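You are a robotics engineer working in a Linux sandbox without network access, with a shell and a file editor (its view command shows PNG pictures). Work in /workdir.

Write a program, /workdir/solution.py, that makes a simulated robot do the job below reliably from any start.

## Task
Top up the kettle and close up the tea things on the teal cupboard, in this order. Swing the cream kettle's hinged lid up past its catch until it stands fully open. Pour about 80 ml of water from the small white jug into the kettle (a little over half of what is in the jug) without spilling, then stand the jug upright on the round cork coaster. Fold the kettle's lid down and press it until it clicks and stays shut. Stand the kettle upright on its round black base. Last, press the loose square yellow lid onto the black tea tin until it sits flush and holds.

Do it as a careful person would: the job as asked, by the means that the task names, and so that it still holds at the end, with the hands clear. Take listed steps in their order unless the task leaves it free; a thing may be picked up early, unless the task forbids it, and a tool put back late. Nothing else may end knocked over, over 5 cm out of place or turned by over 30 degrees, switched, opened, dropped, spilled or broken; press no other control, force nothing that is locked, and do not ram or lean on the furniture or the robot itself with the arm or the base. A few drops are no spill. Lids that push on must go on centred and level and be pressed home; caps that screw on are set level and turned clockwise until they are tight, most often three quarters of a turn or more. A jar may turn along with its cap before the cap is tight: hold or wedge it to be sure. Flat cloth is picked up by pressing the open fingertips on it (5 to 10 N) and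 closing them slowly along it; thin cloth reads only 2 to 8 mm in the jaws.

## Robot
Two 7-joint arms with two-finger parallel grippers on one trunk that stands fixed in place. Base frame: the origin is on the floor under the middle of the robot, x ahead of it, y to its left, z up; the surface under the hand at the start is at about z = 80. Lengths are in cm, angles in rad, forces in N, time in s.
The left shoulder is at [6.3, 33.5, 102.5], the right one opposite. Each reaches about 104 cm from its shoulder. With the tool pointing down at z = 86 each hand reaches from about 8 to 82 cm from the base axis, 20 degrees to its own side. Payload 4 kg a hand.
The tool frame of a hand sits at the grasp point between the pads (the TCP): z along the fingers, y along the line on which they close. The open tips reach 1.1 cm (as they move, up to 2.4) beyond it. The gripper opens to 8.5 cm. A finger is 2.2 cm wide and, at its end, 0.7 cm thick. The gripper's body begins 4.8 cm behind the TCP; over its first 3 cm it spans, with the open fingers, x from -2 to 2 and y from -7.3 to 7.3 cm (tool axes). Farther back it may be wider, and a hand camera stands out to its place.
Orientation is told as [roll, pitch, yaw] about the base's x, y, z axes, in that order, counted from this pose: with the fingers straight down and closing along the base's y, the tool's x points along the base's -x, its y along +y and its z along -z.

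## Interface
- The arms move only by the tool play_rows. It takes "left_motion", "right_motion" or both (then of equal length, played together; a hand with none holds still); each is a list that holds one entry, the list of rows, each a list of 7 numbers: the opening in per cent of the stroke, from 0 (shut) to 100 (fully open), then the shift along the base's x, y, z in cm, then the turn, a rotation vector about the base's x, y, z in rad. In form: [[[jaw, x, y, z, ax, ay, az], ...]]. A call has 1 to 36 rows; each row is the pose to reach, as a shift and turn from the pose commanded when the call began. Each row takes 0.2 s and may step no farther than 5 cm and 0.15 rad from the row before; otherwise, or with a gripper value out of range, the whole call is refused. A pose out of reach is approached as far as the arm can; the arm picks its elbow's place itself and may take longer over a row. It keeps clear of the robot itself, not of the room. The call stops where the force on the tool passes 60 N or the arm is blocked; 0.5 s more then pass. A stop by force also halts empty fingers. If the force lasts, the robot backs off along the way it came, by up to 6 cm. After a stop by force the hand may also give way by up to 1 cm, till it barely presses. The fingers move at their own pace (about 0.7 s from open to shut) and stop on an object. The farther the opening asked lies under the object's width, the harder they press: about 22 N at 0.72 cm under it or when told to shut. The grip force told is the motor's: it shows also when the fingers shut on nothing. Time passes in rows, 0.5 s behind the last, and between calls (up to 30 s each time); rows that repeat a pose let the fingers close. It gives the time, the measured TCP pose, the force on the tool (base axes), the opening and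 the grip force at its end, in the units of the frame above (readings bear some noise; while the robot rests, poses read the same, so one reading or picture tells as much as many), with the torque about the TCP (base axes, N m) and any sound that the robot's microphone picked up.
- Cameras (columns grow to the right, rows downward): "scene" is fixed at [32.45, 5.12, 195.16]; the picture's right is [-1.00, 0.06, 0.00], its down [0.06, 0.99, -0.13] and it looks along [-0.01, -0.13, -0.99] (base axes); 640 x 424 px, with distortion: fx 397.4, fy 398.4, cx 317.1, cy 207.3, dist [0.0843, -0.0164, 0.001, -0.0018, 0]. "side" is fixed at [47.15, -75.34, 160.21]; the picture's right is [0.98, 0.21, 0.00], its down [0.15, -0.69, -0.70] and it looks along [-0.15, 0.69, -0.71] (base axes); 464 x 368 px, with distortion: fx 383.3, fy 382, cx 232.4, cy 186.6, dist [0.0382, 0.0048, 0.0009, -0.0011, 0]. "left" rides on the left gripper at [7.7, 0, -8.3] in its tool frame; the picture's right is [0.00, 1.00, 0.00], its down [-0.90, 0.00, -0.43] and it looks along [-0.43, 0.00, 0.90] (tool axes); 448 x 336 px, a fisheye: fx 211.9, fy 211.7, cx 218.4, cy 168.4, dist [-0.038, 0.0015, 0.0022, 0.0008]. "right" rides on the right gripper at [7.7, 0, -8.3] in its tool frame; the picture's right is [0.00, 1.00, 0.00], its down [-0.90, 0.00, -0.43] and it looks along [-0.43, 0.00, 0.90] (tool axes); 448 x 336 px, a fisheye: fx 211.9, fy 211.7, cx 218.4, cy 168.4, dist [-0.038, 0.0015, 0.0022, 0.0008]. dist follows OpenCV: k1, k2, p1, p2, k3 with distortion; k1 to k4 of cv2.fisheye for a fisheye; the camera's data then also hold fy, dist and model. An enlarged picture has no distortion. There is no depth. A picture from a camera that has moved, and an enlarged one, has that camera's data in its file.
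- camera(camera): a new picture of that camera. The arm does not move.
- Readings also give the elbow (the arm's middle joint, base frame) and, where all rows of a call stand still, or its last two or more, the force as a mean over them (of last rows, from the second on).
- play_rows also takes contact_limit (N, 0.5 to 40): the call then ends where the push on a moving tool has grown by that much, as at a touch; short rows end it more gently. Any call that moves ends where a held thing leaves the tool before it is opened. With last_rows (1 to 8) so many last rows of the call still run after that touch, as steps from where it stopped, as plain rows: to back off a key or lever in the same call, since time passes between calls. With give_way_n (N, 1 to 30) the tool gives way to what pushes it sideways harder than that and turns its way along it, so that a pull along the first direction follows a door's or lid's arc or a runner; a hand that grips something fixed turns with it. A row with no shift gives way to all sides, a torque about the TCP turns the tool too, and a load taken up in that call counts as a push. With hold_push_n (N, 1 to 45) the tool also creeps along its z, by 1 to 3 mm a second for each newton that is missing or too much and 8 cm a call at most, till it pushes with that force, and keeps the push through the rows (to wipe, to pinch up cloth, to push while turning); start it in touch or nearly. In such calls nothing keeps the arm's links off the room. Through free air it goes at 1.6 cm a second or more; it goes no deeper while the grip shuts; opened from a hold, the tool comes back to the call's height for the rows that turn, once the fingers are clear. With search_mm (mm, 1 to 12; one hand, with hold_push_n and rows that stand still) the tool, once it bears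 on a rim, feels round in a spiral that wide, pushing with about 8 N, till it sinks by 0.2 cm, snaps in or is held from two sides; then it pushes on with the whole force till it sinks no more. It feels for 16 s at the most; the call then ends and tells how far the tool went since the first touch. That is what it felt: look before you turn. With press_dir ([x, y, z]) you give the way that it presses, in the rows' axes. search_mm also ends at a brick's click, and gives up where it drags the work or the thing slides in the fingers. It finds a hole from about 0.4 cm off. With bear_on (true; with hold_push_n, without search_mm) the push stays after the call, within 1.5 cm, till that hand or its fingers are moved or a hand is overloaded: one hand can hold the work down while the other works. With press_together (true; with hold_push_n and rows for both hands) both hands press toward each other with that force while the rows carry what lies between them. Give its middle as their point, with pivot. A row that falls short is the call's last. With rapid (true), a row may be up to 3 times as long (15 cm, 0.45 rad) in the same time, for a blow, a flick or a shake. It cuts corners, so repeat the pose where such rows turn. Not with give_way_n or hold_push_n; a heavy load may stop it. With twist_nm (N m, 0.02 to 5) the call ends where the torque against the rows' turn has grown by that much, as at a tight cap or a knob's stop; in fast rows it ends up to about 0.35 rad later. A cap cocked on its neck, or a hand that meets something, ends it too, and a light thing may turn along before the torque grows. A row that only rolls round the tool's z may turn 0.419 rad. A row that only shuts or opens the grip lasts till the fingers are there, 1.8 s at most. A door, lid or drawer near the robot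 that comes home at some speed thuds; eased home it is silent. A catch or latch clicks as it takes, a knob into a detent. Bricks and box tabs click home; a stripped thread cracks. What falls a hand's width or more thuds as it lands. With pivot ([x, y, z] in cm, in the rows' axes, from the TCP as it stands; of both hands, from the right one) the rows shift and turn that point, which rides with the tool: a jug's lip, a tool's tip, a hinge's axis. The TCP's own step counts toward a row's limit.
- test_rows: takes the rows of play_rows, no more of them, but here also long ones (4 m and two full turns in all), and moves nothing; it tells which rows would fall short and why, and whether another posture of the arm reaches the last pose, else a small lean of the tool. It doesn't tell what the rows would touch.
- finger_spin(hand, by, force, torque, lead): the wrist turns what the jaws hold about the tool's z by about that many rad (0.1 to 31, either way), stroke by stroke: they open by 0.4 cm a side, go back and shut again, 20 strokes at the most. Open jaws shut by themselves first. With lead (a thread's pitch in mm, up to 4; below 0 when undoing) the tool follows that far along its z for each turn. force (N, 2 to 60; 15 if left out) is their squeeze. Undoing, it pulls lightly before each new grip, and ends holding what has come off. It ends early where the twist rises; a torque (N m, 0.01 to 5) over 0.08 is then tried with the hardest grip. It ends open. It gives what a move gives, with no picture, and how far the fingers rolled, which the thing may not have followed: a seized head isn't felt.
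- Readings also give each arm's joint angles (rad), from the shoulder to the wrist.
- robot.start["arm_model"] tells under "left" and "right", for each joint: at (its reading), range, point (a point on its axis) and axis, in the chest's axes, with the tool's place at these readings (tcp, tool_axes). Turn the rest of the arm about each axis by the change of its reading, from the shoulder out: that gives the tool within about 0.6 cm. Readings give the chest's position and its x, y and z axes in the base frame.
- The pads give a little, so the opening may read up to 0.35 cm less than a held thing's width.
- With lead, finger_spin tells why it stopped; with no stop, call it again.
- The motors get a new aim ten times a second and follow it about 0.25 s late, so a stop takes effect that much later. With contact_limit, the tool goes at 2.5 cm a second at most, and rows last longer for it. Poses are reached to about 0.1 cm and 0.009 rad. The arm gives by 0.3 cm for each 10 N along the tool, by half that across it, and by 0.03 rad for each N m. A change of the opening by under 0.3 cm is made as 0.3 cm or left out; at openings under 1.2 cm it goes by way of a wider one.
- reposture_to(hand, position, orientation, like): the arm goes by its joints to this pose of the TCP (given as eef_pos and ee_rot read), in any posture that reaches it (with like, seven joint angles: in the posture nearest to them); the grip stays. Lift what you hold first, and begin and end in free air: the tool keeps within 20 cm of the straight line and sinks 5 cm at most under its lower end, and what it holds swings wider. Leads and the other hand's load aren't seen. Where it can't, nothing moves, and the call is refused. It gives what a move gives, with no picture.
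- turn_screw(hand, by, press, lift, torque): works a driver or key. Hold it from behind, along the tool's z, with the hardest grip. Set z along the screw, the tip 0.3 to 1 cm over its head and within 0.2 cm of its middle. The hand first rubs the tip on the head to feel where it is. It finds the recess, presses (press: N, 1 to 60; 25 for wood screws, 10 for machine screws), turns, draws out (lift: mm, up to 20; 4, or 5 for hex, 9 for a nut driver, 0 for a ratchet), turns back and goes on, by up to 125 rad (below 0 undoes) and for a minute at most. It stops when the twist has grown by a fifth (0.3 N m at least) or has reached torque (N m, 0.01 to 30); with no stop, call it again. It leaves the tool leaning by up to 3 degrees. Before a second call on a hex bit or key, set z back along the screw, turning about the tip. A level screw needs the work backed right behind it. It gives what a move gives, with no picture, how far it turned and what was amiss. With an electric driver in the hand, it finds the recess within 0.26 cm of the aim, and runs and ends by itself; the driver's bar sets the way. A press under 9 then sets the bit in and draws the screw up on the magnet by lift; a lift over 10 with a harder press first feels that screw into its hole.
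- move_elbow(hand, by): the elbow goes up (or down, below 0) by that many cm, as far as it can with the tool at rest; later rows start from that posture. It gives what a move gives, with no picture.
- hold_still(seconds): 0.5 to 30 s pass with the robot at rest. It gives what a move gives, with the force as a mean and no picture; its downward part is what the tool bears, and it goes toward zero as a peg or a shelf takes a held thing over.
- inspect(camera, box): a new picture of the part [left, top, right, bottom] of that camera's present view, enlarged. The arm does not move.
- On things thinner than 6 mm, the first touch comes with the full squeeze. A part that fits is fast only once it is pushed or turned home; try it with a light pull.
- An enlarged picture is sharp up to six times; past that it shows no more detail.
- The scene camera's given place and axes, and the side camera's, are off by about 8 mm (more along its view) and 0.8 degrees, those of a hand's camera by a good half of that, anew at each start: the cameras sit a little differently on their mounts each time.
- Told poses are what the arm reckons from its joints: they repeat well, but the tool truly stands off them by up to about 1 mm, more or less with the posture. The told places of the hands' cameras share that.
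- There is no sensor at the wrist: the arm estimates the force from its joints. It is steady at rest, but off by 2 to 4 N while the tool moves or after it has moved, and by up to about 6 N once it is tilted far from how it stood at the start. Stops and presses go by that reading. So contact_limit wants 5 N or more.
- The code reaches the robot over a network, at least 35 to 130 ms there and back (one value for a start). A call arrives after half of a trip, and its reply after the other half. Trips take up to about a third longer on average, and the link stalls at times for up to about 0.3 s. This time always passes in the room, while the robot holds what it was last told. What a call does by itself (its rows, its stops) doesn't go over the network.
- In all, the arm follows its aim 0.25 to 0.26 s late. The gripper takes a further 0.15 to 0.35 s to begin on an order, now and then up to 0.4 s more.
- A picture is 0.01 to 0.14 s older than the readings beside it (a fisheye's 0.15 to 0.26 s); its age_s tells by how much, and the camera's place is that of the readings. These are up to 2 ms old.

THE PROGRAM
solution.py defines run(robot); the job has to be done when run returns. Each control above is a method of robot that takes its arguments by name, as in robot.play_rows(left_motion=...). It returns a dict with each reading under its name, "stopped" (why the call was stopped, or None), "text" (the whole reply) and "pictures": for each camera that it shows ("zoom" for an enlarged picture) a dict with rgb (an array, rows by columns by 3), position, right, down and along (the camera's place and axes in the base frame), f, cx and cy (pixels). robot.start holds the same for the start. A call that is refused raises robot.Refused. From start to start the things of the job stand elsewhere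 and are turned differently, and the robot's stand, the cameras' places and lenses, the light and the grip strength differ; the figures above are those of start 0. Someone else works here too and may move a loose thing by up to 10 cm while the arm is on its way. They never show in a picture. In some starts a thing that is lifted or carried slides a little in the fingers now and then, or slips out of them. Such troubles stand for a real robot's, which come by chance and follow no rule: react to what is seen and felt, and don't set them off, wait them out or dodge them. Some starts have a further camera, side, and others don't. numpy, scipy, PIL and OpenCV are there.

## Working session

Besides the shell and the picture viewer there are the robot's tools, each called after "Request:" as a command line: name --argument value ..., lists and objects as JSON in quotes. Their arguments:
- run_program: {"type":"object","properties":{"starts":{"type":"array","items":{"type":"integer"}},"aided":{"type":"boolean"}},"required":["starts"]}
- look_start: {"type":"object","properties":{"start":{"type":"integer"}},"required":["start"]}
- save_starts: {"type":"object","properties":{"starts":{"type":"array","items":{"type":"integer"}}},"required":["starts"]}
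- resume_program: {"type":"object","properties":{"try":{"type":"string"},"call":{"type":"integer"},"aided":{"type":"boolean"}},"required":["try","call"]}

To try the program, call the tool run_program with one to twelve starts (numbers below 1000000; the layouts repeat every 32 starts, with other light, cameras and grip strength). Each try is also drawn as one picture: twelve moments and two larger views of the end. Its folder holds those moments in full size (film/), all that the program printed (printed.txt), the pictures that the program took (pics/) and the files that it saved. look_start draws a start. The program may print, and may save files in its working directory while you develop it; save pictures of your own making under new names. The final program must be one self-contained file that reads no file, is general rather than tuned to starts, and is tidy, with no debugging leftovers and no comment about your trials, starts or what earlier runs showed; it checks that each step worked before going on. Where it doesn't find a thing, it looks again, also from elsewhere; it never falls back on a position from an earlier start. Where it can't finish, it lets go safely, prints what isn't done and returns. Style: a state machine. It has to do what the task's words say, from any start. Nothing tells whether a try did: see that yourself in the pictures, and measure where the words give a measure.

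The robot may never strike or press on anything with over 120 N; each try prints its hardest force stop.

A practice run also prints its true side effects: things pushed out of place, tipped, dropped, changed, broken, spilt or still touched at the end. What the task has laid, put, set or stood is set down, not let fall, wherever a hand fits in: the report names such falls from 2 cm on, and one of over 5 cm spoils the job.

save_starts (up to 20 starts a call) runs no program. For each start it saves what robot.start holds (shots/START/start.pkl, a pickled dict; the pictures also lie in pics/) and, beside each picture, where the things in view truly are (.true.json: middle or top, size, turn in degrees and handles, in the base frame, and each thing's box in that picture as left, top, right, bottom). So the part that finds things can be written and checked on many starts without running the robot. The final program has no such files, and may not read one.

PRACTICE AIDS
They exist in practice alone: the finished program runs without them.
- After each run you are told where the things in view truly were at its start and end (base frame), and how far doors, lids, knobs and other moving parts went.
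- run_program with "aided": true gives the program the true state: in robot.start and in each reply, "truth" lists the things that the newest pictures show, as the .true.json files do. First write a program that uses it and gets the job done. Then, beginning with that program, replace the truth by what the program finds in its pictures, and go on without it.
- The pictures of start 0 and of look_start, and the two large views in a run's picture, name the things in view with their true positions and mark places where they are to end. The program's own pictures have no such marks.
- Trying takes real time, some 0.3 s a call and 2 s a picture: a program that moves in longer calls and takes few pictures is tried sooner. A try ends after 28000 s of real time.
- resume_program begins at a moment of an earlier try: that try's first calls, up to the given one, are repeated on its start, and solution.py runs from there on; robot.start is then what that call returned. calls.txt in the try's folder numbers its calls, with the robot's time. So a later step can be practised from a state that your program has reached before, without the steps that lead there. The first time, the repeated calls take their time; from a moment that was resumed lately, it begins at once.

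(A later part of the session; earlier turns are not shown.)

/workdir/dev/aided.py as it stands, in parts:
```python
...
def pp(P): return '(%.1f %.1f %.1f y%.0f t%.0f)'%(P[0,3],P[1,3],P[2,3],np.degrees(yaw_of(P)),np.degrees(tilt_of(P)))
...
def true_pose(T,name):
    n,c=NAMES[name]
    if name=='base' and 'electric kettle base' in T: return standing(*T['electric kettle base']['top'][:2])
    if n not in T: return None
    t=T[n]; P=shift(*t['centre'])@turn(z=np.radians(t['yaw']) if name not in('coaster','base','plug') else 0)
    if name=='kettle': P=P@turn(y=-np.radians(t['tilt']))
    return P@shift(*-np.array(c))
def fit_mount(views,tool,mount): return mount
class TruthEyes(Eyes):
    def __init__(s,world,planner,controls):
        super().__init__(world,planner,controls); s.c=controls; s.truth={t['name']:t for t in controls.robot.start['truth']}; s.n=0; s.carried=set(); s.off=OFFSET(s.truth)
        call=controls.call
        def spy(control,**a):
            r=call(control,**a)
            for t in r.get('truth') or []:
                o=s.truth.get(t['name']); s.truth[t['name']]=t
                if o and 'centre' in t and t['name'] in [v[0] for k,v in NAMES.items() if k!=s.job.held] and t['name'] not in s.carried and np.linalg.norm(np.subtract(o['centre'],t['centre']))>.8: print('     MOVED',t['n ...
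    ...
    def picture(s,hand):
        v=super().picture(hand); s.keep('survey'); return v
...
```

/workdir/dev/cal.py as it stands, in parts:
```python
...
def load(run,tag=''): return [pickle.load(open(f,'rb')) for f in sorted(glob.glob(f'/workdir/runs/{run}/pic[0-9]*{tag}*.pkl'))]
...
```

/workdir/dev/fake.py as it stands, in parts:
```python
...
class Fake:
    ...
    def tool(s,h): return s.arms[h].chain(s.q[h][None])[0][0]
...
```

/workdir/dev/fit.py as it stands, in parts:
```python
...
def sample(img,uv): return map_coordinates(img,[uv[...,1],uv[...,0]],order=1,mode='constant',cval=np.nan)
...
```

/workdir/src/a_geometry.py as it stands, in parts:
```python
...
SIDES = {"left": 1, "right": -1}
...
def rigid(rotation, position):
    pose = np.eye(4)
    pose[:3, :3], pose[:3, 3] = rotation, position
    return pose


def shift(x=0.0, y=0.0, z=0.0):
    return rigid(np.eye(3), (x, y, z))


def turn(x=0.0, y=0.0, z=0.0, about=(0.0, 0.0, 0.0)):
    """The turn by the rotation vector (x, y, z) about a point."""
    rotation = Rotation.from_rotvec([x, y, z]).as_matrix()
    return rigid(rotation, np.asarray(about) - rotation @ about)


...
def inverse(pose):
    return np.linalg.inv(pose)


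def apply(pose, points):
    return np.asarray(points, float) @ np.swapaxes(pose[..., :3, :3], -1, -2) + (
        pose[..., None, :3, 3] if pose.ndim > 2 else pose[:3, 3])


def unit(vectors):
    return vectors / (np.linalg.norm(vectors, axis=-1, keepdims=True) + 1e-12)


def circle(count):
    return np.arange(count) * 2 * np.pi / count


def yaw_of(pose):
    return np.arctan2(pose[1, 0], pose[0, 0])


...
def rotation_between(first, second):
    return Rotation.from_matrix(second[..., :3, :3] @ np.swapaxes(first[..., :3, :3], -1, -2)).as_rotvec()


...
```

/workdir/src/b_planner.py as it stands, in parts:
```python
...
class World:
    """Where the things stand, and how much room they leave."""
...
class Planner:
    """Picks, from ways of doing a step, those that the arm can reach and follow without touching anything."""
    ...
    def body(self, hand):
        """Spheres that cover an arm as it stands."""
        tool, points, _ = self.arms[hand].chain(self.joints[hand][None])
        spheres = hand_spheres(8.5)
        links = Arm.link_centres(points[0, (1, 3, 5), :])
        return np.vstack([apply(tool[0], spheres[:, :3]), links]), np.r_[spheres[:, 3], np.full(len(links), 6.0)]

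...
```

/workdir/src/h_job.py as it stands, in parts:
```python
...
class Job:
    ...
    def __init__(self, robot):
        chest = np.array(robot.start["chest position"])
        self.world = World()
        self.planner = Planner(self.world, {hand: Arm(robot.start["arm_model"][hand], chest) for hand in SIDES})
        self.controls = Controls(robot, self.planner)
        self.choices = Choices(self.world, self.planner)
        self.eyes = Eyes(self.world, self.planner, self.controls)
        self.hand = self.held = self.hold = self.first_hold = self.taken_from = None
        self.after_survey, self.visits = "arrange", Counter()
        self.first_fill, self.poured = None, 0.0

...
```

View /workdir/v/a.png

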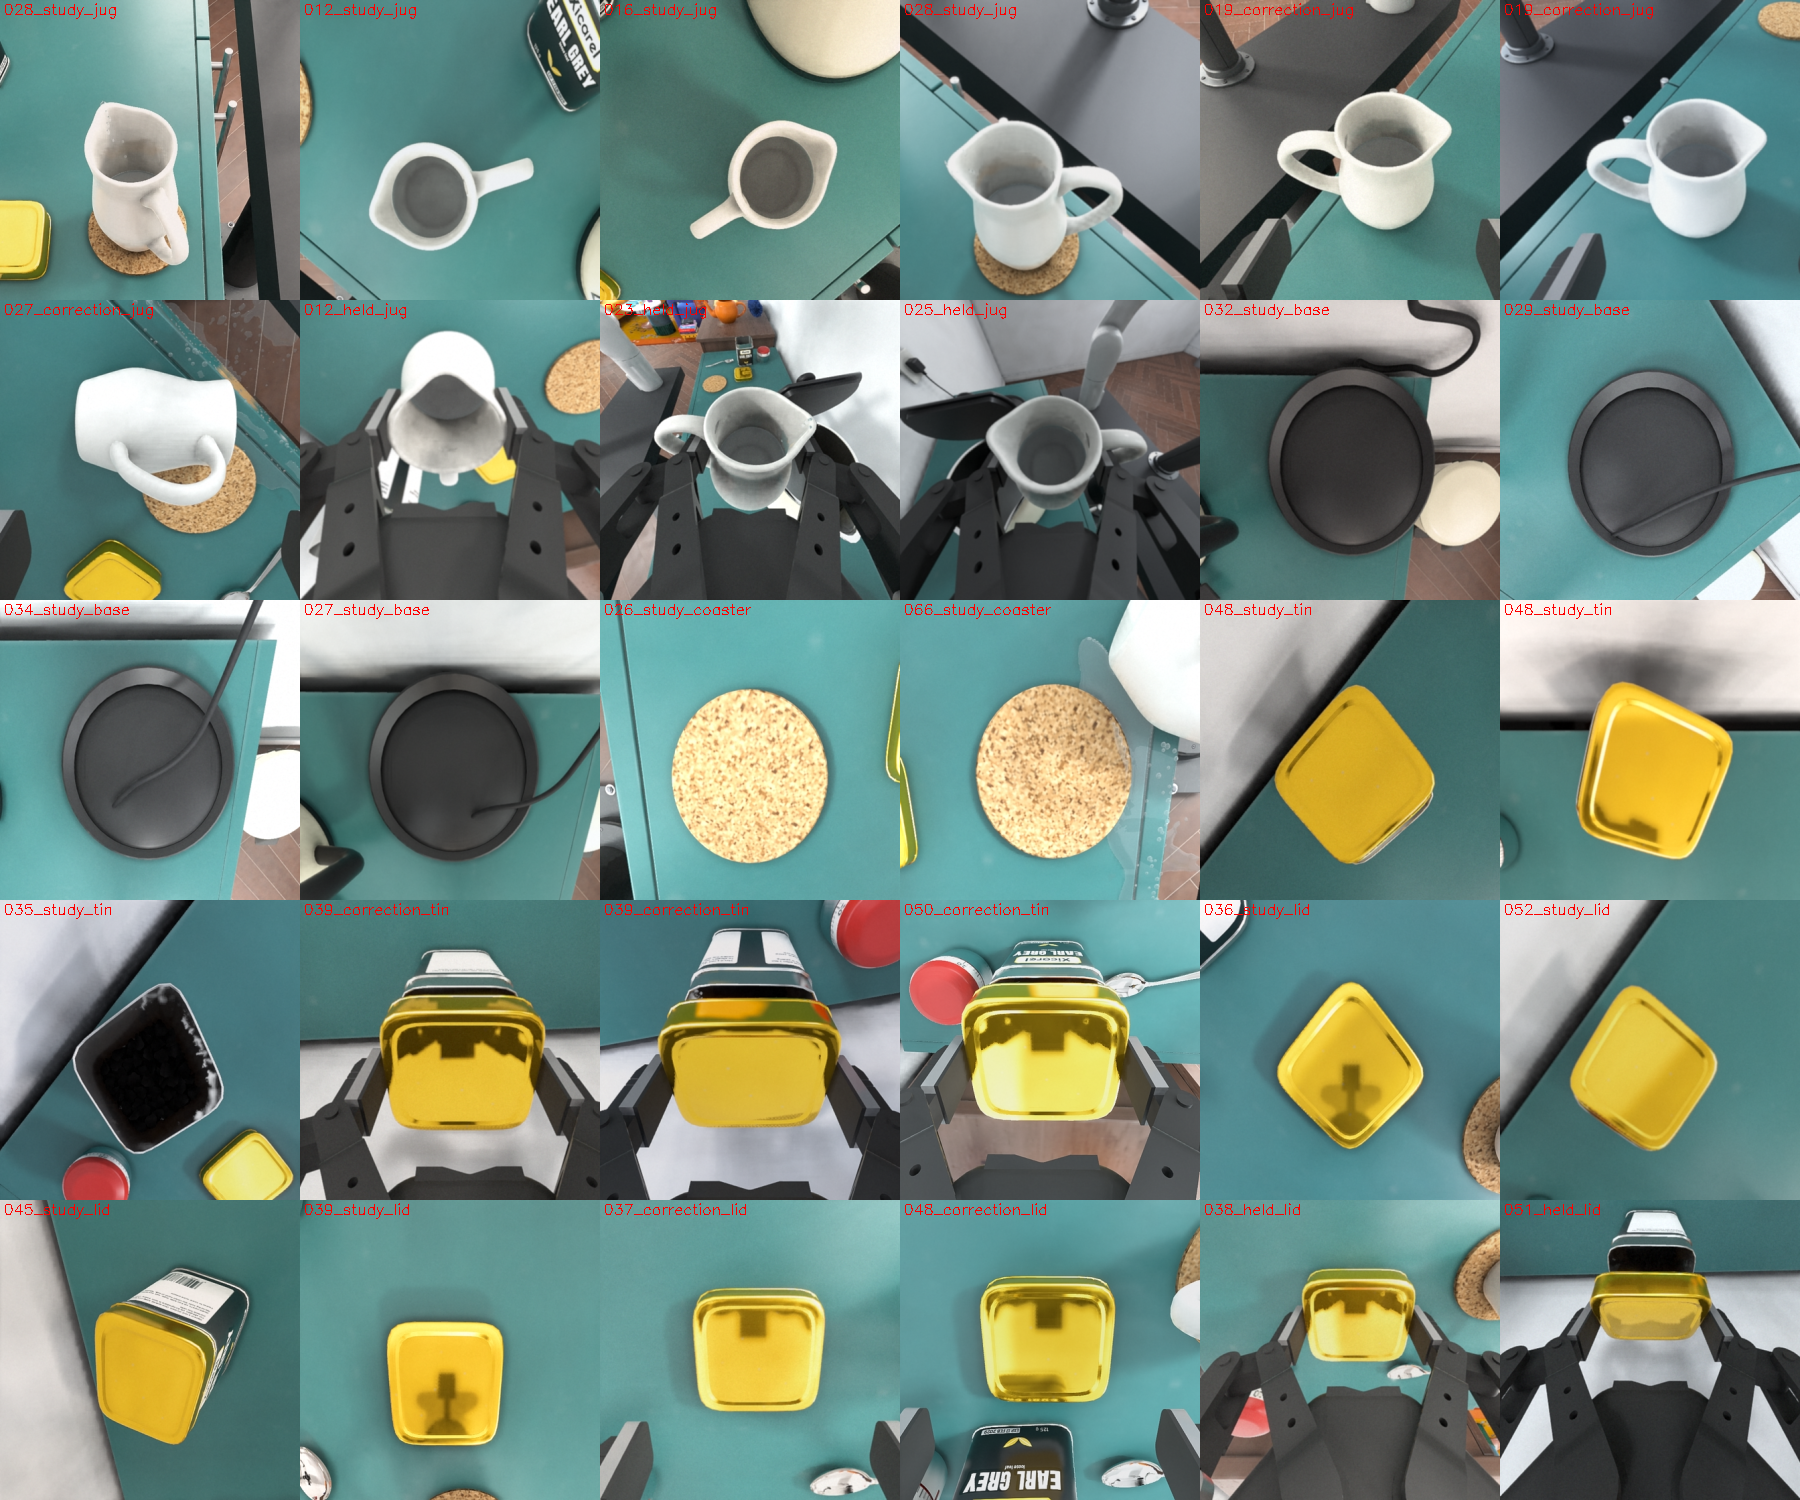

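```bash
cd /workdir; python -c "import numpy,scipy,cv2;print(numpy.__version__,scipy.__version__,cv2.__version__)"
cat > src/e_vision.py <<'E'
# ----------------------------------------------------------------------------- how the things look

# Weights on the logarithms of red, green and blue that make a material stand out from what is round it.
DARK, LIGHT, CORK, YELLOW, TEAL = (0.8, -1.6, 0), (0.6, 0, 0.4), (0.7, 0, -0.7), (0.4, 0.4, -0.8), (-1, 1, 0)
Part = namedtuple("Part", "rings points normals tone")


def solid(rings, tone=None):
    """A surface through rings of points, capped at both ends. One without a tone only hides things."""
    rings = np.asarray(rings, float)
    caps = [(ring + ring.mean(axis=0))[None] / 2 for ring in rings[[0, -1]]]
    points = np.repeat(np.concatenate([caps[0], rings, caps[1]]), 2, axis=0)[1:-1]
    normals = np.cross(np.roll(points, -1, axis=1) - np.roll(points, 1, axis=1), np.gradient(points, axis=0))
    return Part(rings, points[1:-1], unit(normals)[1:-1], tone)


def round_rings(profile, beak=((0, 1), (0, 0)), beak_width=1.0, chord=-99.0):
    """Rings of the given heights and radii, drawn out to a beak or cut off by a chord on the side of -x."""
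    angles = circle(48)
    bulge = np.maximum(0, 1 - np.hypot(angles - np.pi, 0.1) / beak_width) ** 2 / (1 - 0.1 / beak_width) ** 2
    return np.array([np.c_[np.maximum(chord, radii * np.cos(angles)), radii * np.sin(angles), np.full(48, height)]
                     for height, radius in profile for radii in [radius + np.interp(height, *beak) * bulge]])


def square_rings(profile, straight):
    """Rings of the given heights and half widths, with straight sides of a half length and round corners."""
    ways = np.c_[np.cos(circle(64)), np.sin(circle(64))]
    rings = []
    for height, half in profile:
        square = half * ways / abs(ways).max(axis=1, keepdims=True)
        core = square.clip(-straight, straight)
        rings.append(np.c_[core + (half - straight) * unit(square - core), np.full(64, height)])
    return np.array(rings)


def tube_rings(path, half_width, half_thickness):
    """Oval rings along a smooth curve through points (x, z)."""
    path = CubicSpline(np.arange(len(path)), path)(np.linspace(0, len(path) - 1, 3 * len(path) - 2))
    centres = np.insert(path, 1, 0, axis=1)
    across = np.cross(unit(np.gradient(centres, axis=0)), (0, 1, 0))
    angles = circle(12)[:, None]
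    return centres[:, None] + half_width * np.cos(angles) * (0, 1, 0) + half_thickness * np.sin(angles) * across[:, None]


JUG_PROFILE = ((0, 2.7), (1.25, 3.1), (2.25, 3.43), (3.0, 3.64), (3.75, 3.73), (4.5, 3.67), (5.4, 3.5), (6.25, 3.29),
               (7.25, 3.05), (8.25, 2.94), (9.0, 2.99), (9.85, 3.08), (10, 2.95))
KETTLE_LID = round_rings([(19.8, 5.85), (20.3, 5.85), (20.7, 4.6), (21.1, 2.0)], chord=-4.3)
KETTLE_PARTS = [
    solid(round_rings([(height, np.interp(height, (1, 19.7), (7.8, 6.0))) for height in np.linspace(1, 19.7, 16)],
                      ((15.5, 19.7), (0, 2.1)), 0.75), LIGHT),
    solid(tube_rings([(6.6, 18.2), (8.5, 18.2), (10.6, 17.9), (12.1, 16.2), (12.3, 13), (12.2, 9.5), (11.7, 6), (10, 4.6), (8, 4.4)],
                     1.2, 1.15), DARK)]
SHAPES = {
    "kettle": KETTLE_PARTS + [solid(KETTLE_LID, DARK)],
    "open kettle": KETTLE_PARTS + [solid(apply(turn(y=LID_SWING, about=HINGE), KETTLE_LID), DARK)],
    "jug": [solid(round_rings(JUG_PROFILE, ((7.5, 10), (0, 0.9)), 1.0), LIGHT),
            solid(tube_rings([(3.2, 8.3), (5, 8.8), (6.6, 8), (7.1, 6.3), (6.5, 4.4), (5.1, 3.2), (3.7, 2.8)], 0.6, 0.5), LIGHT)],
    "coaster": [solid(round_rings([(0.1, 5.0), (0.6, 5.0)]), CORK)],
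    "base": [solid(round_rings([(0.3, 8.95), (1.5, 8.95), (2.3, 8.0)]), DARK)],
    "lid": [solid(square_rings([(0, 4.1), (1.6, 4.1), (1.8, 3.9)], 2.9), YELLOW)],
    "tin": [solid(square_rings([(11.2, 3.6), (11.25, 3.6)], 2.8), DARK), solid(square_rings([(0, 3.7), (9.5, 3.7)], 2.8))],
    "plug": [solid(apply(turn(y=-np.pi / 2), square_rings([(0.8, 2.2), (2.8, 2.2)], 1.5)), DARK)],
}
# The pale strips on the open fingers' sides, in the tool frame.
PADS = [solid([[(x, side * 4.73 + y, z) for y, z in np.r_[
    np.linspace((0.255, -2.5), (0.255, 0.2), 20), np.linspace((-0.255, 0.2), (-0.255, -2.5), 20),
    np.linspace((-0.2, -2.57), (0.2, -2.57), 8)]] for x in (1.099, 1.1)], LIGHT) for side in (-1, 1)]


def hand_outline(gap):
    """Convex pieces that cover the fingers and the palm in the tool frame, each as its corners."""
    tip, knuckle = 2.4 - 1.3 * (gap / 8.5) ** 2, 6.0 + 1.3 * gap / 8.5
    sections = [(tip, 1.15, gap / 2, gap / 2 + 0.8), (tip - 3.7, 1.15, gap / 2, gap / 2 + 1.4),
                (tip - 4.6, 1.5, gap / 2 - 0.3, knuckle), (-8.5, 2.0, 1.0, knuckle)]
    corners = [[(x, y, z) for x in (-half, half) for y in (inner, outer)] for z, half, inner, outer in sections]
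    pieces = [np.array(near + far) * (1, side, 1) for near, far in zip(corners, corners[1:]) for side in (-1, 1)]
    return pieces + [np.array([(x, y, z) for x, z in ((2, -4.8), (-2, -4.8), (3.8, -9), (-2, -9)) for y in (-3.5, 3.5)])]


def pieces_of(shape, pose):
    """A shape as convex pieces, each with its tone."""
    return [(apply(pose, part.rings[index:index + 2].reshape(-1, 3)), part.tone)
            for part in shape for index in range(len(part.rings) - 1)]


# ----------------------------------------------------------------------------- pictures

CAMERA_MOUNT = rigid(np.array([[0, 1, 0], [-0.9024, 0, -0.4309], [-0.4309, 0, 0.9024]]).T, (7.7, 0, -8.4))
PAD_BOXES = ((90, 180, 170, 290), (265, 180, 345, 290))
FISHEYE_RADIUS = 215


class View:
    """A picture, the pose of its camera, and convex pieces of the robot that hide things in it."""

    def __init__(self, picture, pose, blockers=()):
        self.pose, self.eye, self.blockers = pose, pose[:3, 3], [(piece, None) for piece in blockers]
        self.focal, self.centre = picture["f"], np.array([picture["cx"], picture["cy"]])
        self.fisheye = picture.get("dist")
        self.size = np.array(picture["rgb"].shape[1::-1])
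        self.logs = cv2.GaussianBlur(np.log(picture["rgb"] + np.float32(12)), (0, 0), 0.8)

    def project(self, points):
        local = (points - self.eye) @ self.pose[:3, :3]
        if self.fisheye is None:
            return local[..., :2] / np.maximum(local[..., 2:], 1e-2) * self.focal + self.centre
        angle = np.arctan2(np.linalg.norm(local[..., :2], axis=-1), local[..., 2])[..., None]
        bent = angle * np.polyval(np.r_[self.fisheye[::-1], 1], angle ** 2)
        return unit(local[..., :2]) * bent * self.focal + self.centre

    def colours(self, pixels):
        """The logarithms of the colours at a table of pixels."""
        return cv2.remap(self.logs, pixels.astype(np.float32), None, cv2.INTER_LINEAR, borderMode=cv2.BORDER_REPLICATE)

    def shows(self, points, tones, pieces):
        """Which of the points are in the picture, neither behind one of the pieces nor against one of their own tone."""
        pieces = [(np.linalg.norm(corners.mean(axis=0) - self.eye), corners, tone) for corners, tone in pieces + self.blockers
                  if ((corners - self.eye) @ self.pose[:3, 2]).mean() > 1]
        pieces.sort(key=lambda piece: -piece[0])
        labels = np.full(self.size[::-1], len(pieces), np.int32)
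        for index, (_, corners, _) in enumerate(pieces):
            cv2.fillConvexPoly(labels, cv2.convexHull(self.project(corners).clip(-9999, 9999).round().astype(np.int32)), index)
        pixels = self.project(points)
        inside = ((pixels > 3) & (pixels < self.size - 4)).all(axis=1)
        if self.fisheye is not None:
            inside &= np.linalg.norm(pixels - self.centre, axis=1) < FISHEYE_RADIUS
        label = labels[tuple(pixels.clip(0, self.size - 1).round().astype(int).T[::-1])]
        depths = np.array([piece[0] for piece in pieces] + [np.inf])[label]
        behind = np.array([piece[2] or (0, 0, 0) for piece in pieces] + [(0, 0, 0)])[label]
        return inside & (depths > np.linalg.norm(points - self.eye, axis=1)) & (behind != tones).any(axis=1)

    def outline(self, shape, pose, others=()):
        """The points on a shape's outline that can be seen, their outward normals and their tones."""
        eye, found = apply(inverse(pose), self.eye), []
        for part in shape:
            facing = (part.normals * (eye - part.points)).sum(axis=-1, keepdims=True)
            table = np.concatenate([part.points, part.normals, facing], axis=-1)
            for first, second in ((table[:-1], table[1:]), (table[1::2], np.roll(table[1::2], 1, axis=1))) if part.tone else ():
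                crossing = first[..., 6] * second[..., 6] < 0
                first, second = first[crossing], second[crossing]
                between = first + (second - first) * first[:, 6:] / (first[:, 6:] - second[:, 6:])
                found.append(np.c_[between[:, :3], unit(between[:, 3:6]), np.tile(part.tone, (len(between), 1))])
        points, normals, tones = np.hsplit(np.vstack(found), 3)
        margin = 0.08 + 2 * np.linalg.norm(points - eye, axis=1, keepdims=True) / self.focal
        seen = self.shows(apply(pose, points + margin * normals), tones, pieces_of(shape, pose) + list(others))
        return points[seen], normals[seen], tones[seen]

    def contrast(self, outline, poses, width):
        """For each pose, how many points of an outline have their tone inside and another outside."""
        points, normals, tones = outline
        if not len(points):
            return np.zeros(len(poses))
        inner, outer = (self.colours(self.project(apply(poses, points + side * width * normals))) for side in (-1, 1))
        return (((inner - outer) * tones).sum(axis=-1) / 0.4).clip(-0.5, 1).sum(axis=1)

    def edges(self, outline, pose, reach):
        """The edge within reach of each point of an outline: its pixel, its normal in cm per pixel, its strength."""
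        points, normals, tones = outline
        pixels = self.project(apply(pose, points))
        out = (self.project(apply(pose, points + 0.01 * normals)) - pixels) / 0.01
        along = unit(self.project(apply(pose, points + 0.01 * unit(np.cross(normals, points - apply(inverse(pose), self.eye))))) - pixels)
        out -= along * (out * along).sum(axis=1, keepdims=True)
        scale = np.linalg.norm(out, axis=1, keepdims=True)
        step = unit(out) * np.maximum(reach * scale / 10, 0.4)
        line = pixels[:, None] + np.arange(-14, 15)[:, None] * step[:, None]
        profile = (sum(self.colours(line + side * along[:, None]) for side in (-1.5, 0, 1.5)) * tones[:, None]).sum(axis=-1)
        fall = -gaussian_filter1d(profile, 1.5, order=1)[:, 3:-3] * 1.25
        peaks = (fall[:, 1:-1] >= fall[:, :-2]) & (fall[:, 1:-1] > fall[:, 2:])
        best = (peaks * np.minimum(fall[:, 1:-1], 0.5) * np.hanning(35)[7:-7]).argmax(axis=1)
        before, peak, after = np.take_along_axis(fall, best[:, None] + np.arange(3), axis=1).T
        found = (peak >= before) & (peak > after)
        where = best - 10 + 0.5 * (before - after) / np.where(found, before + after - 2 * peak, np.inf)
        return pixels + where[:, None] * step, unit(out) / scale, peak * found


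Fit = namedtuple("Fit", "pose support count")


def moved(pose, frame, change):
    """A pose after shifts and turns (six numbers, or rows of them) in another frame."""
    change = np.asarray(change, float)
    motion = np.tile(np.eye(4), change.shape[:-1] + (1, 1))
    motion[..., :3, :3], motion[..., :3, 3] = Rotation.from_rotvec(change[..., 3:]).as_matrix(), change[..., :3]
    return frame @ motion @ inverse(frame) @ pose


def best_pose(views, shape, guess, poses, width, others=()):
    """Of poses near a guess, the one whose outline stands out best, and how well it does."""
    outlines = [view.outline(shape, guess, others) for view in views]
    scores = sum(view.contrast(outline, poses, width) for view, outline in zip(views, outlines))
    return poses[scores.argmax()], scores.max() / (sum(len(outline[0]) for outline in outlines) + 20)


def fit(views, shape, guess, frame, leeway, others=(), start=None, reaches=(0.6, 0.35, 0.2, 0.12)):
    """Move a shape, by about its leeway along and round the axes of a frame, until its outline lies on edges."""
    pose = guess if start is None else start
    motion = inverse(frame) @ pose @ inverse(guess) @ frame
    leeway = np.array(leeway) + 1e-9
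    change = (np.r_[motion[:3, 3], rotation_between(np.eye(4), motion)] / leeway).clip(-9, 9)
    for reach in reaches:
        outlines = [(view, view.outline(shape, pose, others)) for view in views]
        found = [(view, outline[0], *view.edges(outline, pose, reach)) for view, outline in outlines if len(outline[0])]
        if not found:
            return Fit(pose, 0.0, 0)
        trust = np.concatenate([(strength / 0.15 - 0.3).clip(0, 1) for *_, strength in found])
        spread = np.concatenate([np.hypot(reach / 4, 0.5 * np.linalg.norm(normals, axis=1)) for *_, normals, _ in found])
        for _ in range(5):
            poses = moved(guess, frame, (change + np.r_[np.zeros((1, 6)), 0.01 * np.eye(6)]) * leeway)
            errors = np.hstack([((view.project(apply(poses, points)) - pixels) * normals).sum(axis=-1)
                                for view, points, pixels, normals, _ in found]) / spread
            slopes, weights = (errors[1:] - errors[0]) / 0.01, 0.1 * trust / (1 + errors[0] ** 2) ** 2
            change = change - np.linalg.solve(slopes * weights @ slopes.T + np.eye(6), slopes * weights @ errors[0] + change)
        pose = moved(guess, frame, change * leeway)
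    return Fit(pose, (trust * (abs(errors[0]) < 2.5)).mean(), len(trust))


def fit_mount(views, tool, mount):
    """The camera's pose on the tool, from pictures of the open fingers."""
    grid = [(x, y, 0, 0, 0, 0) for x, y in product(np.arange(-1, 1, 0.04), repeat=2)]
    camera = tool @ mount
    start, _ = best_pose(views, PADS, tool, moved(tool, camera, grid), 0.1)
    seen = fit(views, PADS, tool, camera, (0.5, 0.5, 0.5, 0.008, 0.008, 0.008), start=start, reaches=(0.25, 0.15, 0.08, 0.04, 0.03))
    return inverse(seen.pose) @ camera if seen.support > 0.4 else mount


E
sed -i 's/^from scipy.ndimage import.*/from scipy.interpolate import CubicSpline\nfrom scipy.ndimage import gaussian_filter1d/; /^from scipy.optimize/d' src/a_geometry.py
cat > dev/vt.py <<'E'
# offline vision test helpers
import sys,os,glob,pickle,time
import numpy as np, cv2
np.set_printoptions(precision=2,suppress=True,linewidth=200)
exec(''.join(open(f).read() for f in sorted(glob.glob('/workdir/src/[a-h]_*.py'))))
_a=open('/workdir/dev/aided.py').read(); exec(_a[_a.index('def pp('):_a.index('def fit_mount' if 'def fit_mount' in _a else 'class TruthEyes')])
_s=pickle.load(open(glob.glob('/workdir/shots/*/start.pkl')[0],'rb'))
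ARMS={h:Arm(_s['arm_model'][h],np.array(_s['chest position'])) for h in SIDES}
def ld(f): L=pickle.load(open(f,'rb')); L['f']=f; return L
def draw(L,view,items,size=448):
    im=np.ascontiguousarray(L['pic']['rgb'][...,::-1]); k=size/max(im.shape[:2]); im=cv2.resize(im,None,fx=k,fy=k,interpolation=cv2.INTER_CUBIC if k>1 else cv2.INTER_AREA)
    for pts,col in items:
        for u in (view.project(pts)+.5)*k-.5:
            if abs(u).max()<5000: cv2.circle(im,tuple(int(v) for v in np.round(u*8)),6,col,-1,cv2.LINE_AA,3)
    im=cv2.copyMakeBorder(im,0,size-im.shape[0],0,size-im.shape[1],0); cv2.putText(im,L['f'][-40:].replace('start','s').replace('pic','')[:-4].split('runs/')[-1],(3,12),0,.4,(0,0,255),1); return im
def sheet(ims,n,out='/workdir/v/a.png'):
    ims=list(ims)
    while len(ims)%n: ims.append(np.zeros_like(ims[0]))
    cv2.imwrite(out,np.vstack([np.hstack(ims[k:k+n]) for k in range(0,len(ims),n)]))
E
cat > dev/t_mount.py <<'E'
exec(open('/workdir/dev/vt.py').read())
M={}; ims=[]
for d in sorted(glob.glob('/workdir/runs/02[013]_*')):
    Ls=[ld(f) for f in sorted(glob.glob(d+'/pic*finger.pkl'))]
    for h in SIDES:
        l=[L for L in Ls if L['cam']==h]; tool=l[0]['tools'][h]; t=time.time()
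        m=fit_mount([View(L['pic'],tool@CAMERA_MOUNT) for L in l],tool,CAMERA_MOUNT); M[os.path.basename(d),h]=m
        e=inverse(CAMERA_MOUNT)@m; v=[View(L['pic'],tool@m) for L in l]
        F=fit(v,PADS,tool,tool@m,np.zeros(6),reaches=(.03,))
        print(d[-11:],h[0],e[:3,3],np.degrees(rotation_between(np.eye(4),e)),'%.2f %d %.1fs'%(F.support,F.count,time.time()-t))
        ims+=[draw(L,w,[(apply(tool,w.outline(PADS,tool)[0]),(0,255,255))],300) for L,w in zip(l,v)]
pickle.dump(M,open('/workdir/v/mounts.pkl','wb')); sheet(ims[:12],6)
E
python dev/t_mount.py
```

```text
2.3.5 1.16.1 4.12.0
020_start35 l [ 0.15 -0.25  0.04] [ 0.17  0.08 -0.01] 0.93 100 0.1s
020_start35 r [-0.18  0.06  0.23] [-0.12 -0.08  0.02] 0.95 100 0.0s
020_start41 l [-0.27 -0.32  0.17] [0.04 0.15 0.2 ] 0.94 100 0.0s
020_start41 r [ 0.14 -0.27  0.11] [-0.02  0.22  0.19] 0.74 100 0.0s
021_start64 l [ 0.18 -0.1  -0.1 ] [-0.01 -0.15 -0.09] 0.95 100 0.0s
021_start64 r [ 0.2  -0.29 -0.06] [0.01 0.08 0.15] 0.71 100 0.0s
021_start65 l [ 0.55 -0.04  0.28] [-0.03  0.18 -0.32] 0.95 100 0.0s
021_start65 r [-0.04 -0.19  0.23] [-0.07 -0.05  0.01] 0.95 100 0.0s
021_start66 l [ 0.36 -0.46  0.04] [ 0.04  0.2  -0.02] 0.68 100 0.0s
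021_start66 r [-0.12  0.01 -0.3 ] [-0.03  0.12  0.03] 0.95 100 0.0s
021_start68 l [ 0.51 -0.11 -0.1 ] [ 0.04  0.14 -0.07] 0.55 100 0.0s
021_start68 r [ 0.05 -0.34 -0.39] [0.06 0.01 0.09] 0.94 100 0.0s
021_start69 l [-0.2  -0.1  -0.23] [0.01 0.04 0.27] 0.93 100 0.0s
021_start69 r [ 0.05 -0.43 -0.14] [-0.03  0.15  0.13] 0.73 100 0.0s
021_start70 l [ 0.28 -0.63  0.08] [0.02 0.23 0.17] 0.73 100 0.0s
021_start70 r [-0.02  0.15  0.02] [-0.    0.05  0.04] 0.74 100 0.0s
021_start71 l [0.11 0.03 0.12] [ 0.   -0.01  0.3 ] 0.94 100 0.0s
021_start71 r [-0.12 -0.34 -0.05] [ 0.05 -0.2  -0.06] 0.65 100 0.0s
021_start74 l [-0.14  0.11  0.11] [ 0.03 -0.01 -0.  ] 0.74 100 0.0s
021_start74 r [-0.23  0.13 -0.01] [0.1  0.04 0.12] 0.76 100 0.0s
021_start75 l [ 0.   -0.32 -0.14] [ 0.06 -0.19 -0.37] 0.93 100 0.0s
021_start75 r [0.68 0.16 0.28] [-0.03  0.2  -0.24] 0.95 100 0.0s
021_start76 l [-0.28 -0.39  0.02] [ 0.12  0.02 -0.01] 0.66 100 0.0s
021_start76 r [-0.42  0.48  0.03] [-0.04  0.01  0.13] 0.43 100 0.0s
023_start66 l [ 0.36 -0.46  0.04] [ 0.04  0.2  -0.03] 0.67 100 0.0s
023_start66 r [-0.12  0.01 -0.3 ] [-0.03  0.13  0.03] 0.95 100 0.0s
023_start67 l [0.06 0.23 0.06] [-0.01 -0.04 -0.02] 0.74 100 0.0s
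023_start67 r [-0.22 -0.38  0.28] [ 0.12  0.06 -0.11] 0.94 100 0.0s
023_start70 l [ 0.28 -0.62  0.08] [0.02 0.22 0.15] 0.72 100 0.0s
023_start70 r [-0.02  0.12  0.09] [-0.    0.05  0.03] 0.75 100 0.0s
023_start72 l [0.17 0.38 0.13] [ 0.01 -0.02 -0.05] 0.76 100 0.0s
023_start72 r [ 0.41 -0.21 -0.03] [-0.01  0.02 -0.08] 0.64 100 0.0s
023_start74 l [-0.14  0.08  0.17] [ 0.04 -0.01 -0.  ] 0.75 100 0.0s
023_start74 r [-0.23  0.12  0.01] [0.1  0.04 0.11] 0.75 100 0.0s
023_start76 l [-0.28 -0.39  0.01] [ 0.12  0.02 -0.02] 0.67 100 0.1s
023_start76 r [-0.42  0.48  0.04] [-0.04  0.    0.12] 0.43 100 0.0s
023_start80 l [-0.53 -0.17 -0.36] [ 0.15 -0.01  0.14] 0.94 100 0.1s
023_start80 r [ 0.02 -0.01 -0.06] [-0.02  0.06 -0.09] 0.73 100 0.0s
023_start82 l [0.18 0.22 0.01] [-0.18 -0.15 -0.26] 0.95 100 0.1s
023_start82 r [ 0.21 -0.17  0.03] [-0.06  0.02 -0.06] 0.73 100 0.0s
023_start85 l [0.02 0.31 0.36] [-0.05  0.08 -0.23] 0.93 100 0.0s
023_start85 r [-0.62 -0.22 -0.07] [ 0.12 -0.11  0.02] 0.74 100 0.0s
023_start88 l [ 0.41 -0.01  0.1 ] [-0.01 -0.04 -0.12] 0.76 100 0.0s
023_start88 r [ 0.19 -0.01 -0.05] [-0.07  0.01 -0.02] 0.94 100 0.0s
```

View /workdir/v/a.png

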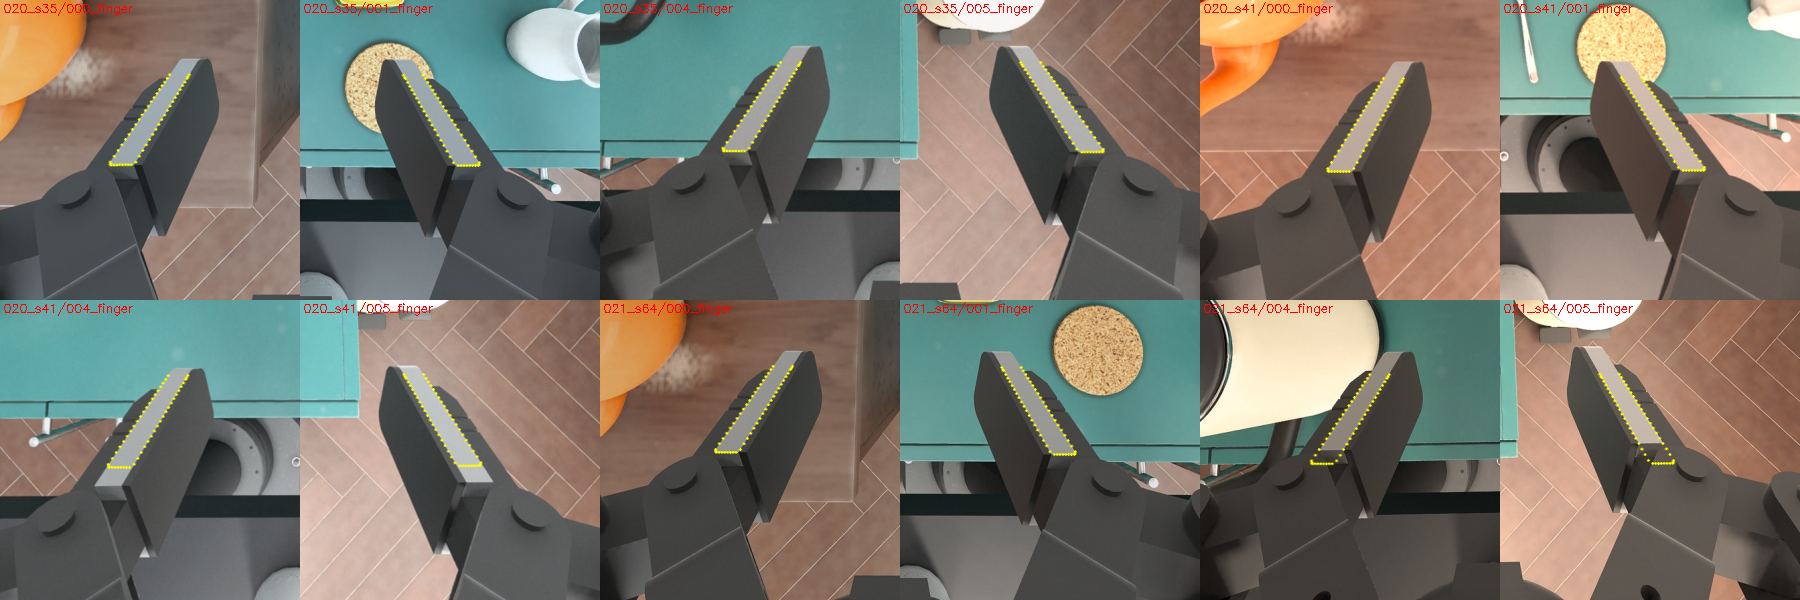

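```bash
cd /workdir; python - <<'E'
import numpy as np,glob
for f in sorted(glob.glob('runs/00*/x*.npy')): x=np.load(f); print(f,x[:3].round(2),np.degrees(x[3:]).round(2))
E
python - <<'E'
import re
s=open('/workdir/src/e_vision.py').read()
s=s.replace('''def fit(views, shape, guess, frame, leeway, others=(), start=None, reaches=(0.6, 0.35, 0.2, 0.12)):''','''def fit(views, shape, guess, frame, leeway, others=(), start=None, reaches=(0.6, 0.35, 0.2, 0.12), weight=0.1):''').replace('0.1 * trust /','weight * trust /')
a=s.index('    grid = [(x, y, 0, 0, 0, 0)'); b=s.index('    return inverse(seen.pose)')
s=s[:a]+'''    camera, steps = tool @ mount, np.arange(-1.3, 1.3, 0.1)
    start, _ = best_pose(views, PADS, tool, moved(tool, camera, list(product(steps, steps, steps, [0], [0], [0]))), 0.1)
    seen = fit(views, PADS, tool, camera, [0.5] * 3 + [0.008] * 3, (), start, (0.25, 0.15, 0.08, 0.04, 0.03, 0.03), 1.0)
'''+s[b:]
open('/workdir/src/e_vision.py','w').write(s)
E
python dev/t_mount.py | awk '{print}' | cut -c1-80 | sed -n '1,44p' | paste - - | cut -c1-160
cat > /tmp/t.py <<'E'
exec(open('/workdir/dev/vt.py').read())
for d in ('004_start25','005_start25'):
    l=[ld(f) for f in sorted(glob.glob(f'/workdir/runs/{d}/pic*finger*.pkl'))][:2]; h=l[0]['cam']; p,R=l[0]['pose'][h]; tool=rigid(R,p)
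    m=fit_mount([View(L['pic'],tool@CAMERA_MOUNT) for L in l],tool,CAMERA_MOUNT)
    P=l[0]['pic']; told=inverse(tool)@rigid(np.array([P['right'],P['down'],P['along']]).T,P['position']); e=inverse(told)@m
    print(d,e[:3,3],np.degrees(rotation_between(np.eye(4),e)))
E
python /tmp/t.py
```

```text
runs/004_start25/x.npy [ 0.11  0.02 -0.69] [ 0.05 -0.62 -0.12]
runs/004_start25/xp.npy [ 0.1   0.02 -0.68] [-0.04 -0.71 -0.23]
runs/005_start25/xp.npy [-0.67 -0.52 -0.71] [ 0.38 -0.01 -0.39]
020_start35 l [ 0.13 -0.22  0.03] [ 0.34  0.14 -0.03] 0.93 100 0.2s	020_start35 r [-0.16  0.03  0.23] [-0.3  -0.17  0.06] 0.94 100 0.2s
020_start41 l [-0.3  -0.32  0.17] [0.04 0.27 0.15] 0.94 100 0.2s	020_start41 r [ 0.13 -0.46  0.46] [-0.15  0.36  0.37] 0.94 100 0.2s
021_start64 l [ 0.2  -0.11 -0.1 ] [-0.03 -0.26 -0.05] 0.95 100 0.2s	021_start64 r [ 0.3  -0.12 -0.43] [-0.1   0.05  0.97] 0.94 100 0.2s
021_start65 l [ 0.51 -0.04  0.28] [-0.04  0.37 -0.41] 0.94 100 0.2s	021_start65 r [-0.03 -0.2   0.24] [-0.2  -0.09  0.03] 0.94 100 0.2s
021_start66 l [ 0.31 -0.2  -0.5 ] [ 0.02  0.4  -0.17] 0.95 100 0.2s	021_start66 r [-0.19 -0.02 -0.29] [-0.22  0.44 -0.1 ] 0.93 100 0.2s
021_start68 l [ 0.12 -0.5  -0.93] [-0.3  -0.1  -0.28] 0.96 100 0.2s	021_start68 r [ 0.06 -0.33 -0.39] [ 0.1  -0.02  0.11] 0.94 100 0.2s
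021_start69 l [-0.19 -0.1  -0.23] [0.02 0.   0.3 ] 0.93 100 0.2s	021_start69 r [ 0.04 -0.3  -0.45] [-0.12  0.24  0.22] 0.95 100 0.2s
021_start70 l [ 0.29 -0.91  0.64] [-0.1   0.39  0.53] 0.94 100 0.2s	021_start70 r [0.01 0.01 0.37] [0.15 0.08 0.39] 0.94 100 0.2s
021_start71 l [0.14 0.03 0.12] [-0.03 -0.14  0.37] 0.93 100 0.2s	021_start71 r [-0.1  -0.07 -0.59] [ 0.17 -0.46 -0.4 ] 0.94 100 0.2s
021_start74 l [-0.15 -0.08  0.52] [ 0.06  0.01 -0.06] 0.94 100 0.2s	021_start74 r [-0.22 -0.02  0.35] [0.25 0.07 0.2 ] 0.94 100 0.2s
021_start75 l [ 0.01 -0.31 -0.14] [ 0.13 -0.21 -0.38] 0.93 100 0.2s	021_start75 r [0.65 0.16 0.27] [-0.03  0.35 -0.32] 0.96 100 0.2s
021_start76 l [-0.3  -0.1  -0.53] [ 0.31  0.12 -0.  ] 0.94 100 0.2s	021_start76 r [-0.06  0.22 -0.77] [0.15 0.24 0.12] 0.94 100 0.2s
023_start66 l [ 0.31 -0.2  -0.51] [ 0.03  0.4  -0.16] 0.94 100 0.2s	023_start66 r [-0.19 -0.02 -0.29] [-0.23  0.45 -0.11] 0.94 100 0.2s
023_start67 l [0.07 0.03 0.47] [-0.02 -0.11 -0.12] 0.94 100 0.2s	023_start67 r [-0.26 -0.37  0.28] [ 0.17  0.23 -0.2 ] 0.94 100 0.2s
023_start70 l [ 0.29 -0.9   0.64] [-0.09  0.39  0.54] 0.94 100 0.2s	023_start70 r [0.01 0.01 0.37] [0.15 0.09 0.38] 0.94 100 0.2s
023_start72 l [0.23 0.21 0.57] [0.27 0.01 0.62] 0.94 100 0.2s	023_start72 r [ 0.41  0.   -0.51] [-0.12 -0.07 -0.16] 0.94 100 0.2s
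023_start74 l [-0.15 -0.08  0.52] [ 0.07  0.   -0.06] 0.94 100 0.2s	023_start74 r [-0.22 -0.02  0.35] [0.24 0.07 0.2 ] 0.94 100 0.2s
023_start76 l [-0.3  -0.1  -0.53] [0.31 0.12 0.  ] 0.94 100 0.2s	023_start76 r [-0.06  0.22 -0.77] [0.16 0.24 0.12] 0.94 100 0.2s
023_start80 l [-0.53 -0.14 -0.36] [0.34 0.01 0.13] 0.94 100 0.2s	023_start80 r [-0.03  0.13 -0.35] [-0.01  0.17 -0.41] 0.95 100 0.2s
023_start82 l [0.19 0.19 0.01] [-0.37 -0.22 -0.24] 0.93 100 0.2s	023_start82 r [ 0.21 -0.46  0.6 ] [-0.2   0.03 -0.12] 0.94 100 0.2s
023_start85 l [-0.01  0.31  0.37] [-0.07  0.24 -0.31] 0.93 100 0.2s	023_start85 r [-0.61 -0.43  0.44] [ 0.35 -0.15  0.02] 0.94 100 0.2s
023_start88 l [ 0.43 -0.19  0.44] [-0.13 -0.18 -0.18] 0.94 100 0.2s	023_start88 r [ 0.2  -0.02 -0.05] [-0.16 -0.01 -0.02] 0.94 100 0.2s
004_start25 [ 0.1   0.01 -0.68] [-0.09 -0.69 -0.19]
005_start25 [-0.66 -0.52 -0.73] [ 0.38 -0.02 -0.35]
```

```bash
cd /workdir; cat >> dev/vt.py <<'E'
MOUNTS=pickle.load(open('/workdir/v/mounts.pkl','rb')) if os.path.exists('/workdir/v/mounts.pkl') else {}
def mount_of(L):
    d=os.path.dirname(L['f']); k=(os.path.basename(d),L['cam'])
    if k not in MOUNTS:
        l=[x for x in map(ld,sorted(glob.glob(d+'/pic*finger.pkl'))) if x['cam']==L['cam']]; tool=l[0]['tools'][L['cam']]
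        MOUNTS[k]=fit_mount([View(x['pic'],tool@CAMERA_MOUNT) for x in l],tool,CAMERA_MOUNT)
    return MOUNTS[k]
def view_of(L):
    h=L['cam']; pl=Planner(World(),ARMS); pl.joints=L['joints']; tool=L['tools'][h]
    return View(L['pic'],tool@mount_of(L),robot_pieces(pl,h,tool,L['gap'][h]))
def others_of(L,name):
    out=[]
    for n in('kettle','jug','coaster','base','lid','tin'):
        P=true_pose(L['truth'],n)
        if n!=name and P is not None: out+=pieces_of(SHAPES['open kettle' if n=='kettle' and L['open'] else n],P)
    return out
def files(pat,runs='02[013]_*'):
    fs=sorted(glob.glob(f'/workdir/runs/{runs}/pic*_{pat}.pkl'))
    return [f for f in fs if not('023_start74' in f and int(f.split('pic')[-1][:3])>24)]
E
python - <<'E'
s=open('/workdir/src/e_vision.py').read()
s=s.replace('''def pieces_of(shape, pose):''','''def robot_pieces(planner, hand, tool, gap):
    """Convex pieces that cover the fingers of a hand and the whole other arm."""
    ball = unit(np.array([way for way in product((-1, 0, 1), repeat=3) if any(way)], float))
    return ([apply(tool, corners) for corners in hand_outline(gap)]
            + [centre + 1.15 * radius * ball for centre, radius in zip(*planner.body(OTHER[hand]))])


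def pieces_of(shape, pose):''')
open('/workdir/src/e_vision.py','w').write(s)
E
cat > dev/t_over.py <<'E'
exec(open('/workdir/dev/vt.py').read())
import random
random.seed(int(os.environ.get('SEED',0))); ims=[]
for a in sys.argv[3:]:
    pat,n=a.split(':'); name=pat.split('_')[-1]
    for f in random.sample(files(pat),int(n)):
        L=ld(f); v=view_of(L); P=true_pose(L['truth'],name); S=SHAPES['open kettle' if name=='kettle' and L['open'] else name]; O=others_of(L,name)
        lw=(1,1,1,.2,.2,.2) if 'held' in pat else (1,1,0,0,0,.2)
        F=fit([v],S,P,shift(*P[:3,3]),lw,O); o=v.outline(S,F.pose,O)
        hand=np.vstack([np.linspace(a,b,8) for c in v.blockers[:7] for a in c[0] for b in c[0] if (abs(apply(inverse(L['tools'][L['cam']]),a)-apply(inverse(L['tools'][L['cam']]),b))<1e-6).sum()>=1]) if os.environ.get('HAND') else np.zeros((0,3))
        im=draw(L,v,[(apply(F.pose,o[0]),(0,0,255)),(hand,(255,0,255))],int(sys.argv[2]))
        cv2.putText(im,'%.2f %s %.0f'%(F.support,(F.pose-P)[:3,3],np.degrees(yaw_of(inverse(P)@F.pose))),(3,26),0,.45,(255,0,0),1); ims.append(im)
sheet(ims,int(sys.argv[1]))
E
python dev/t_over.py 4 448 study_kettle:8 correction_kettle:2 held_kettle:2
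```

```text
(no output)
```

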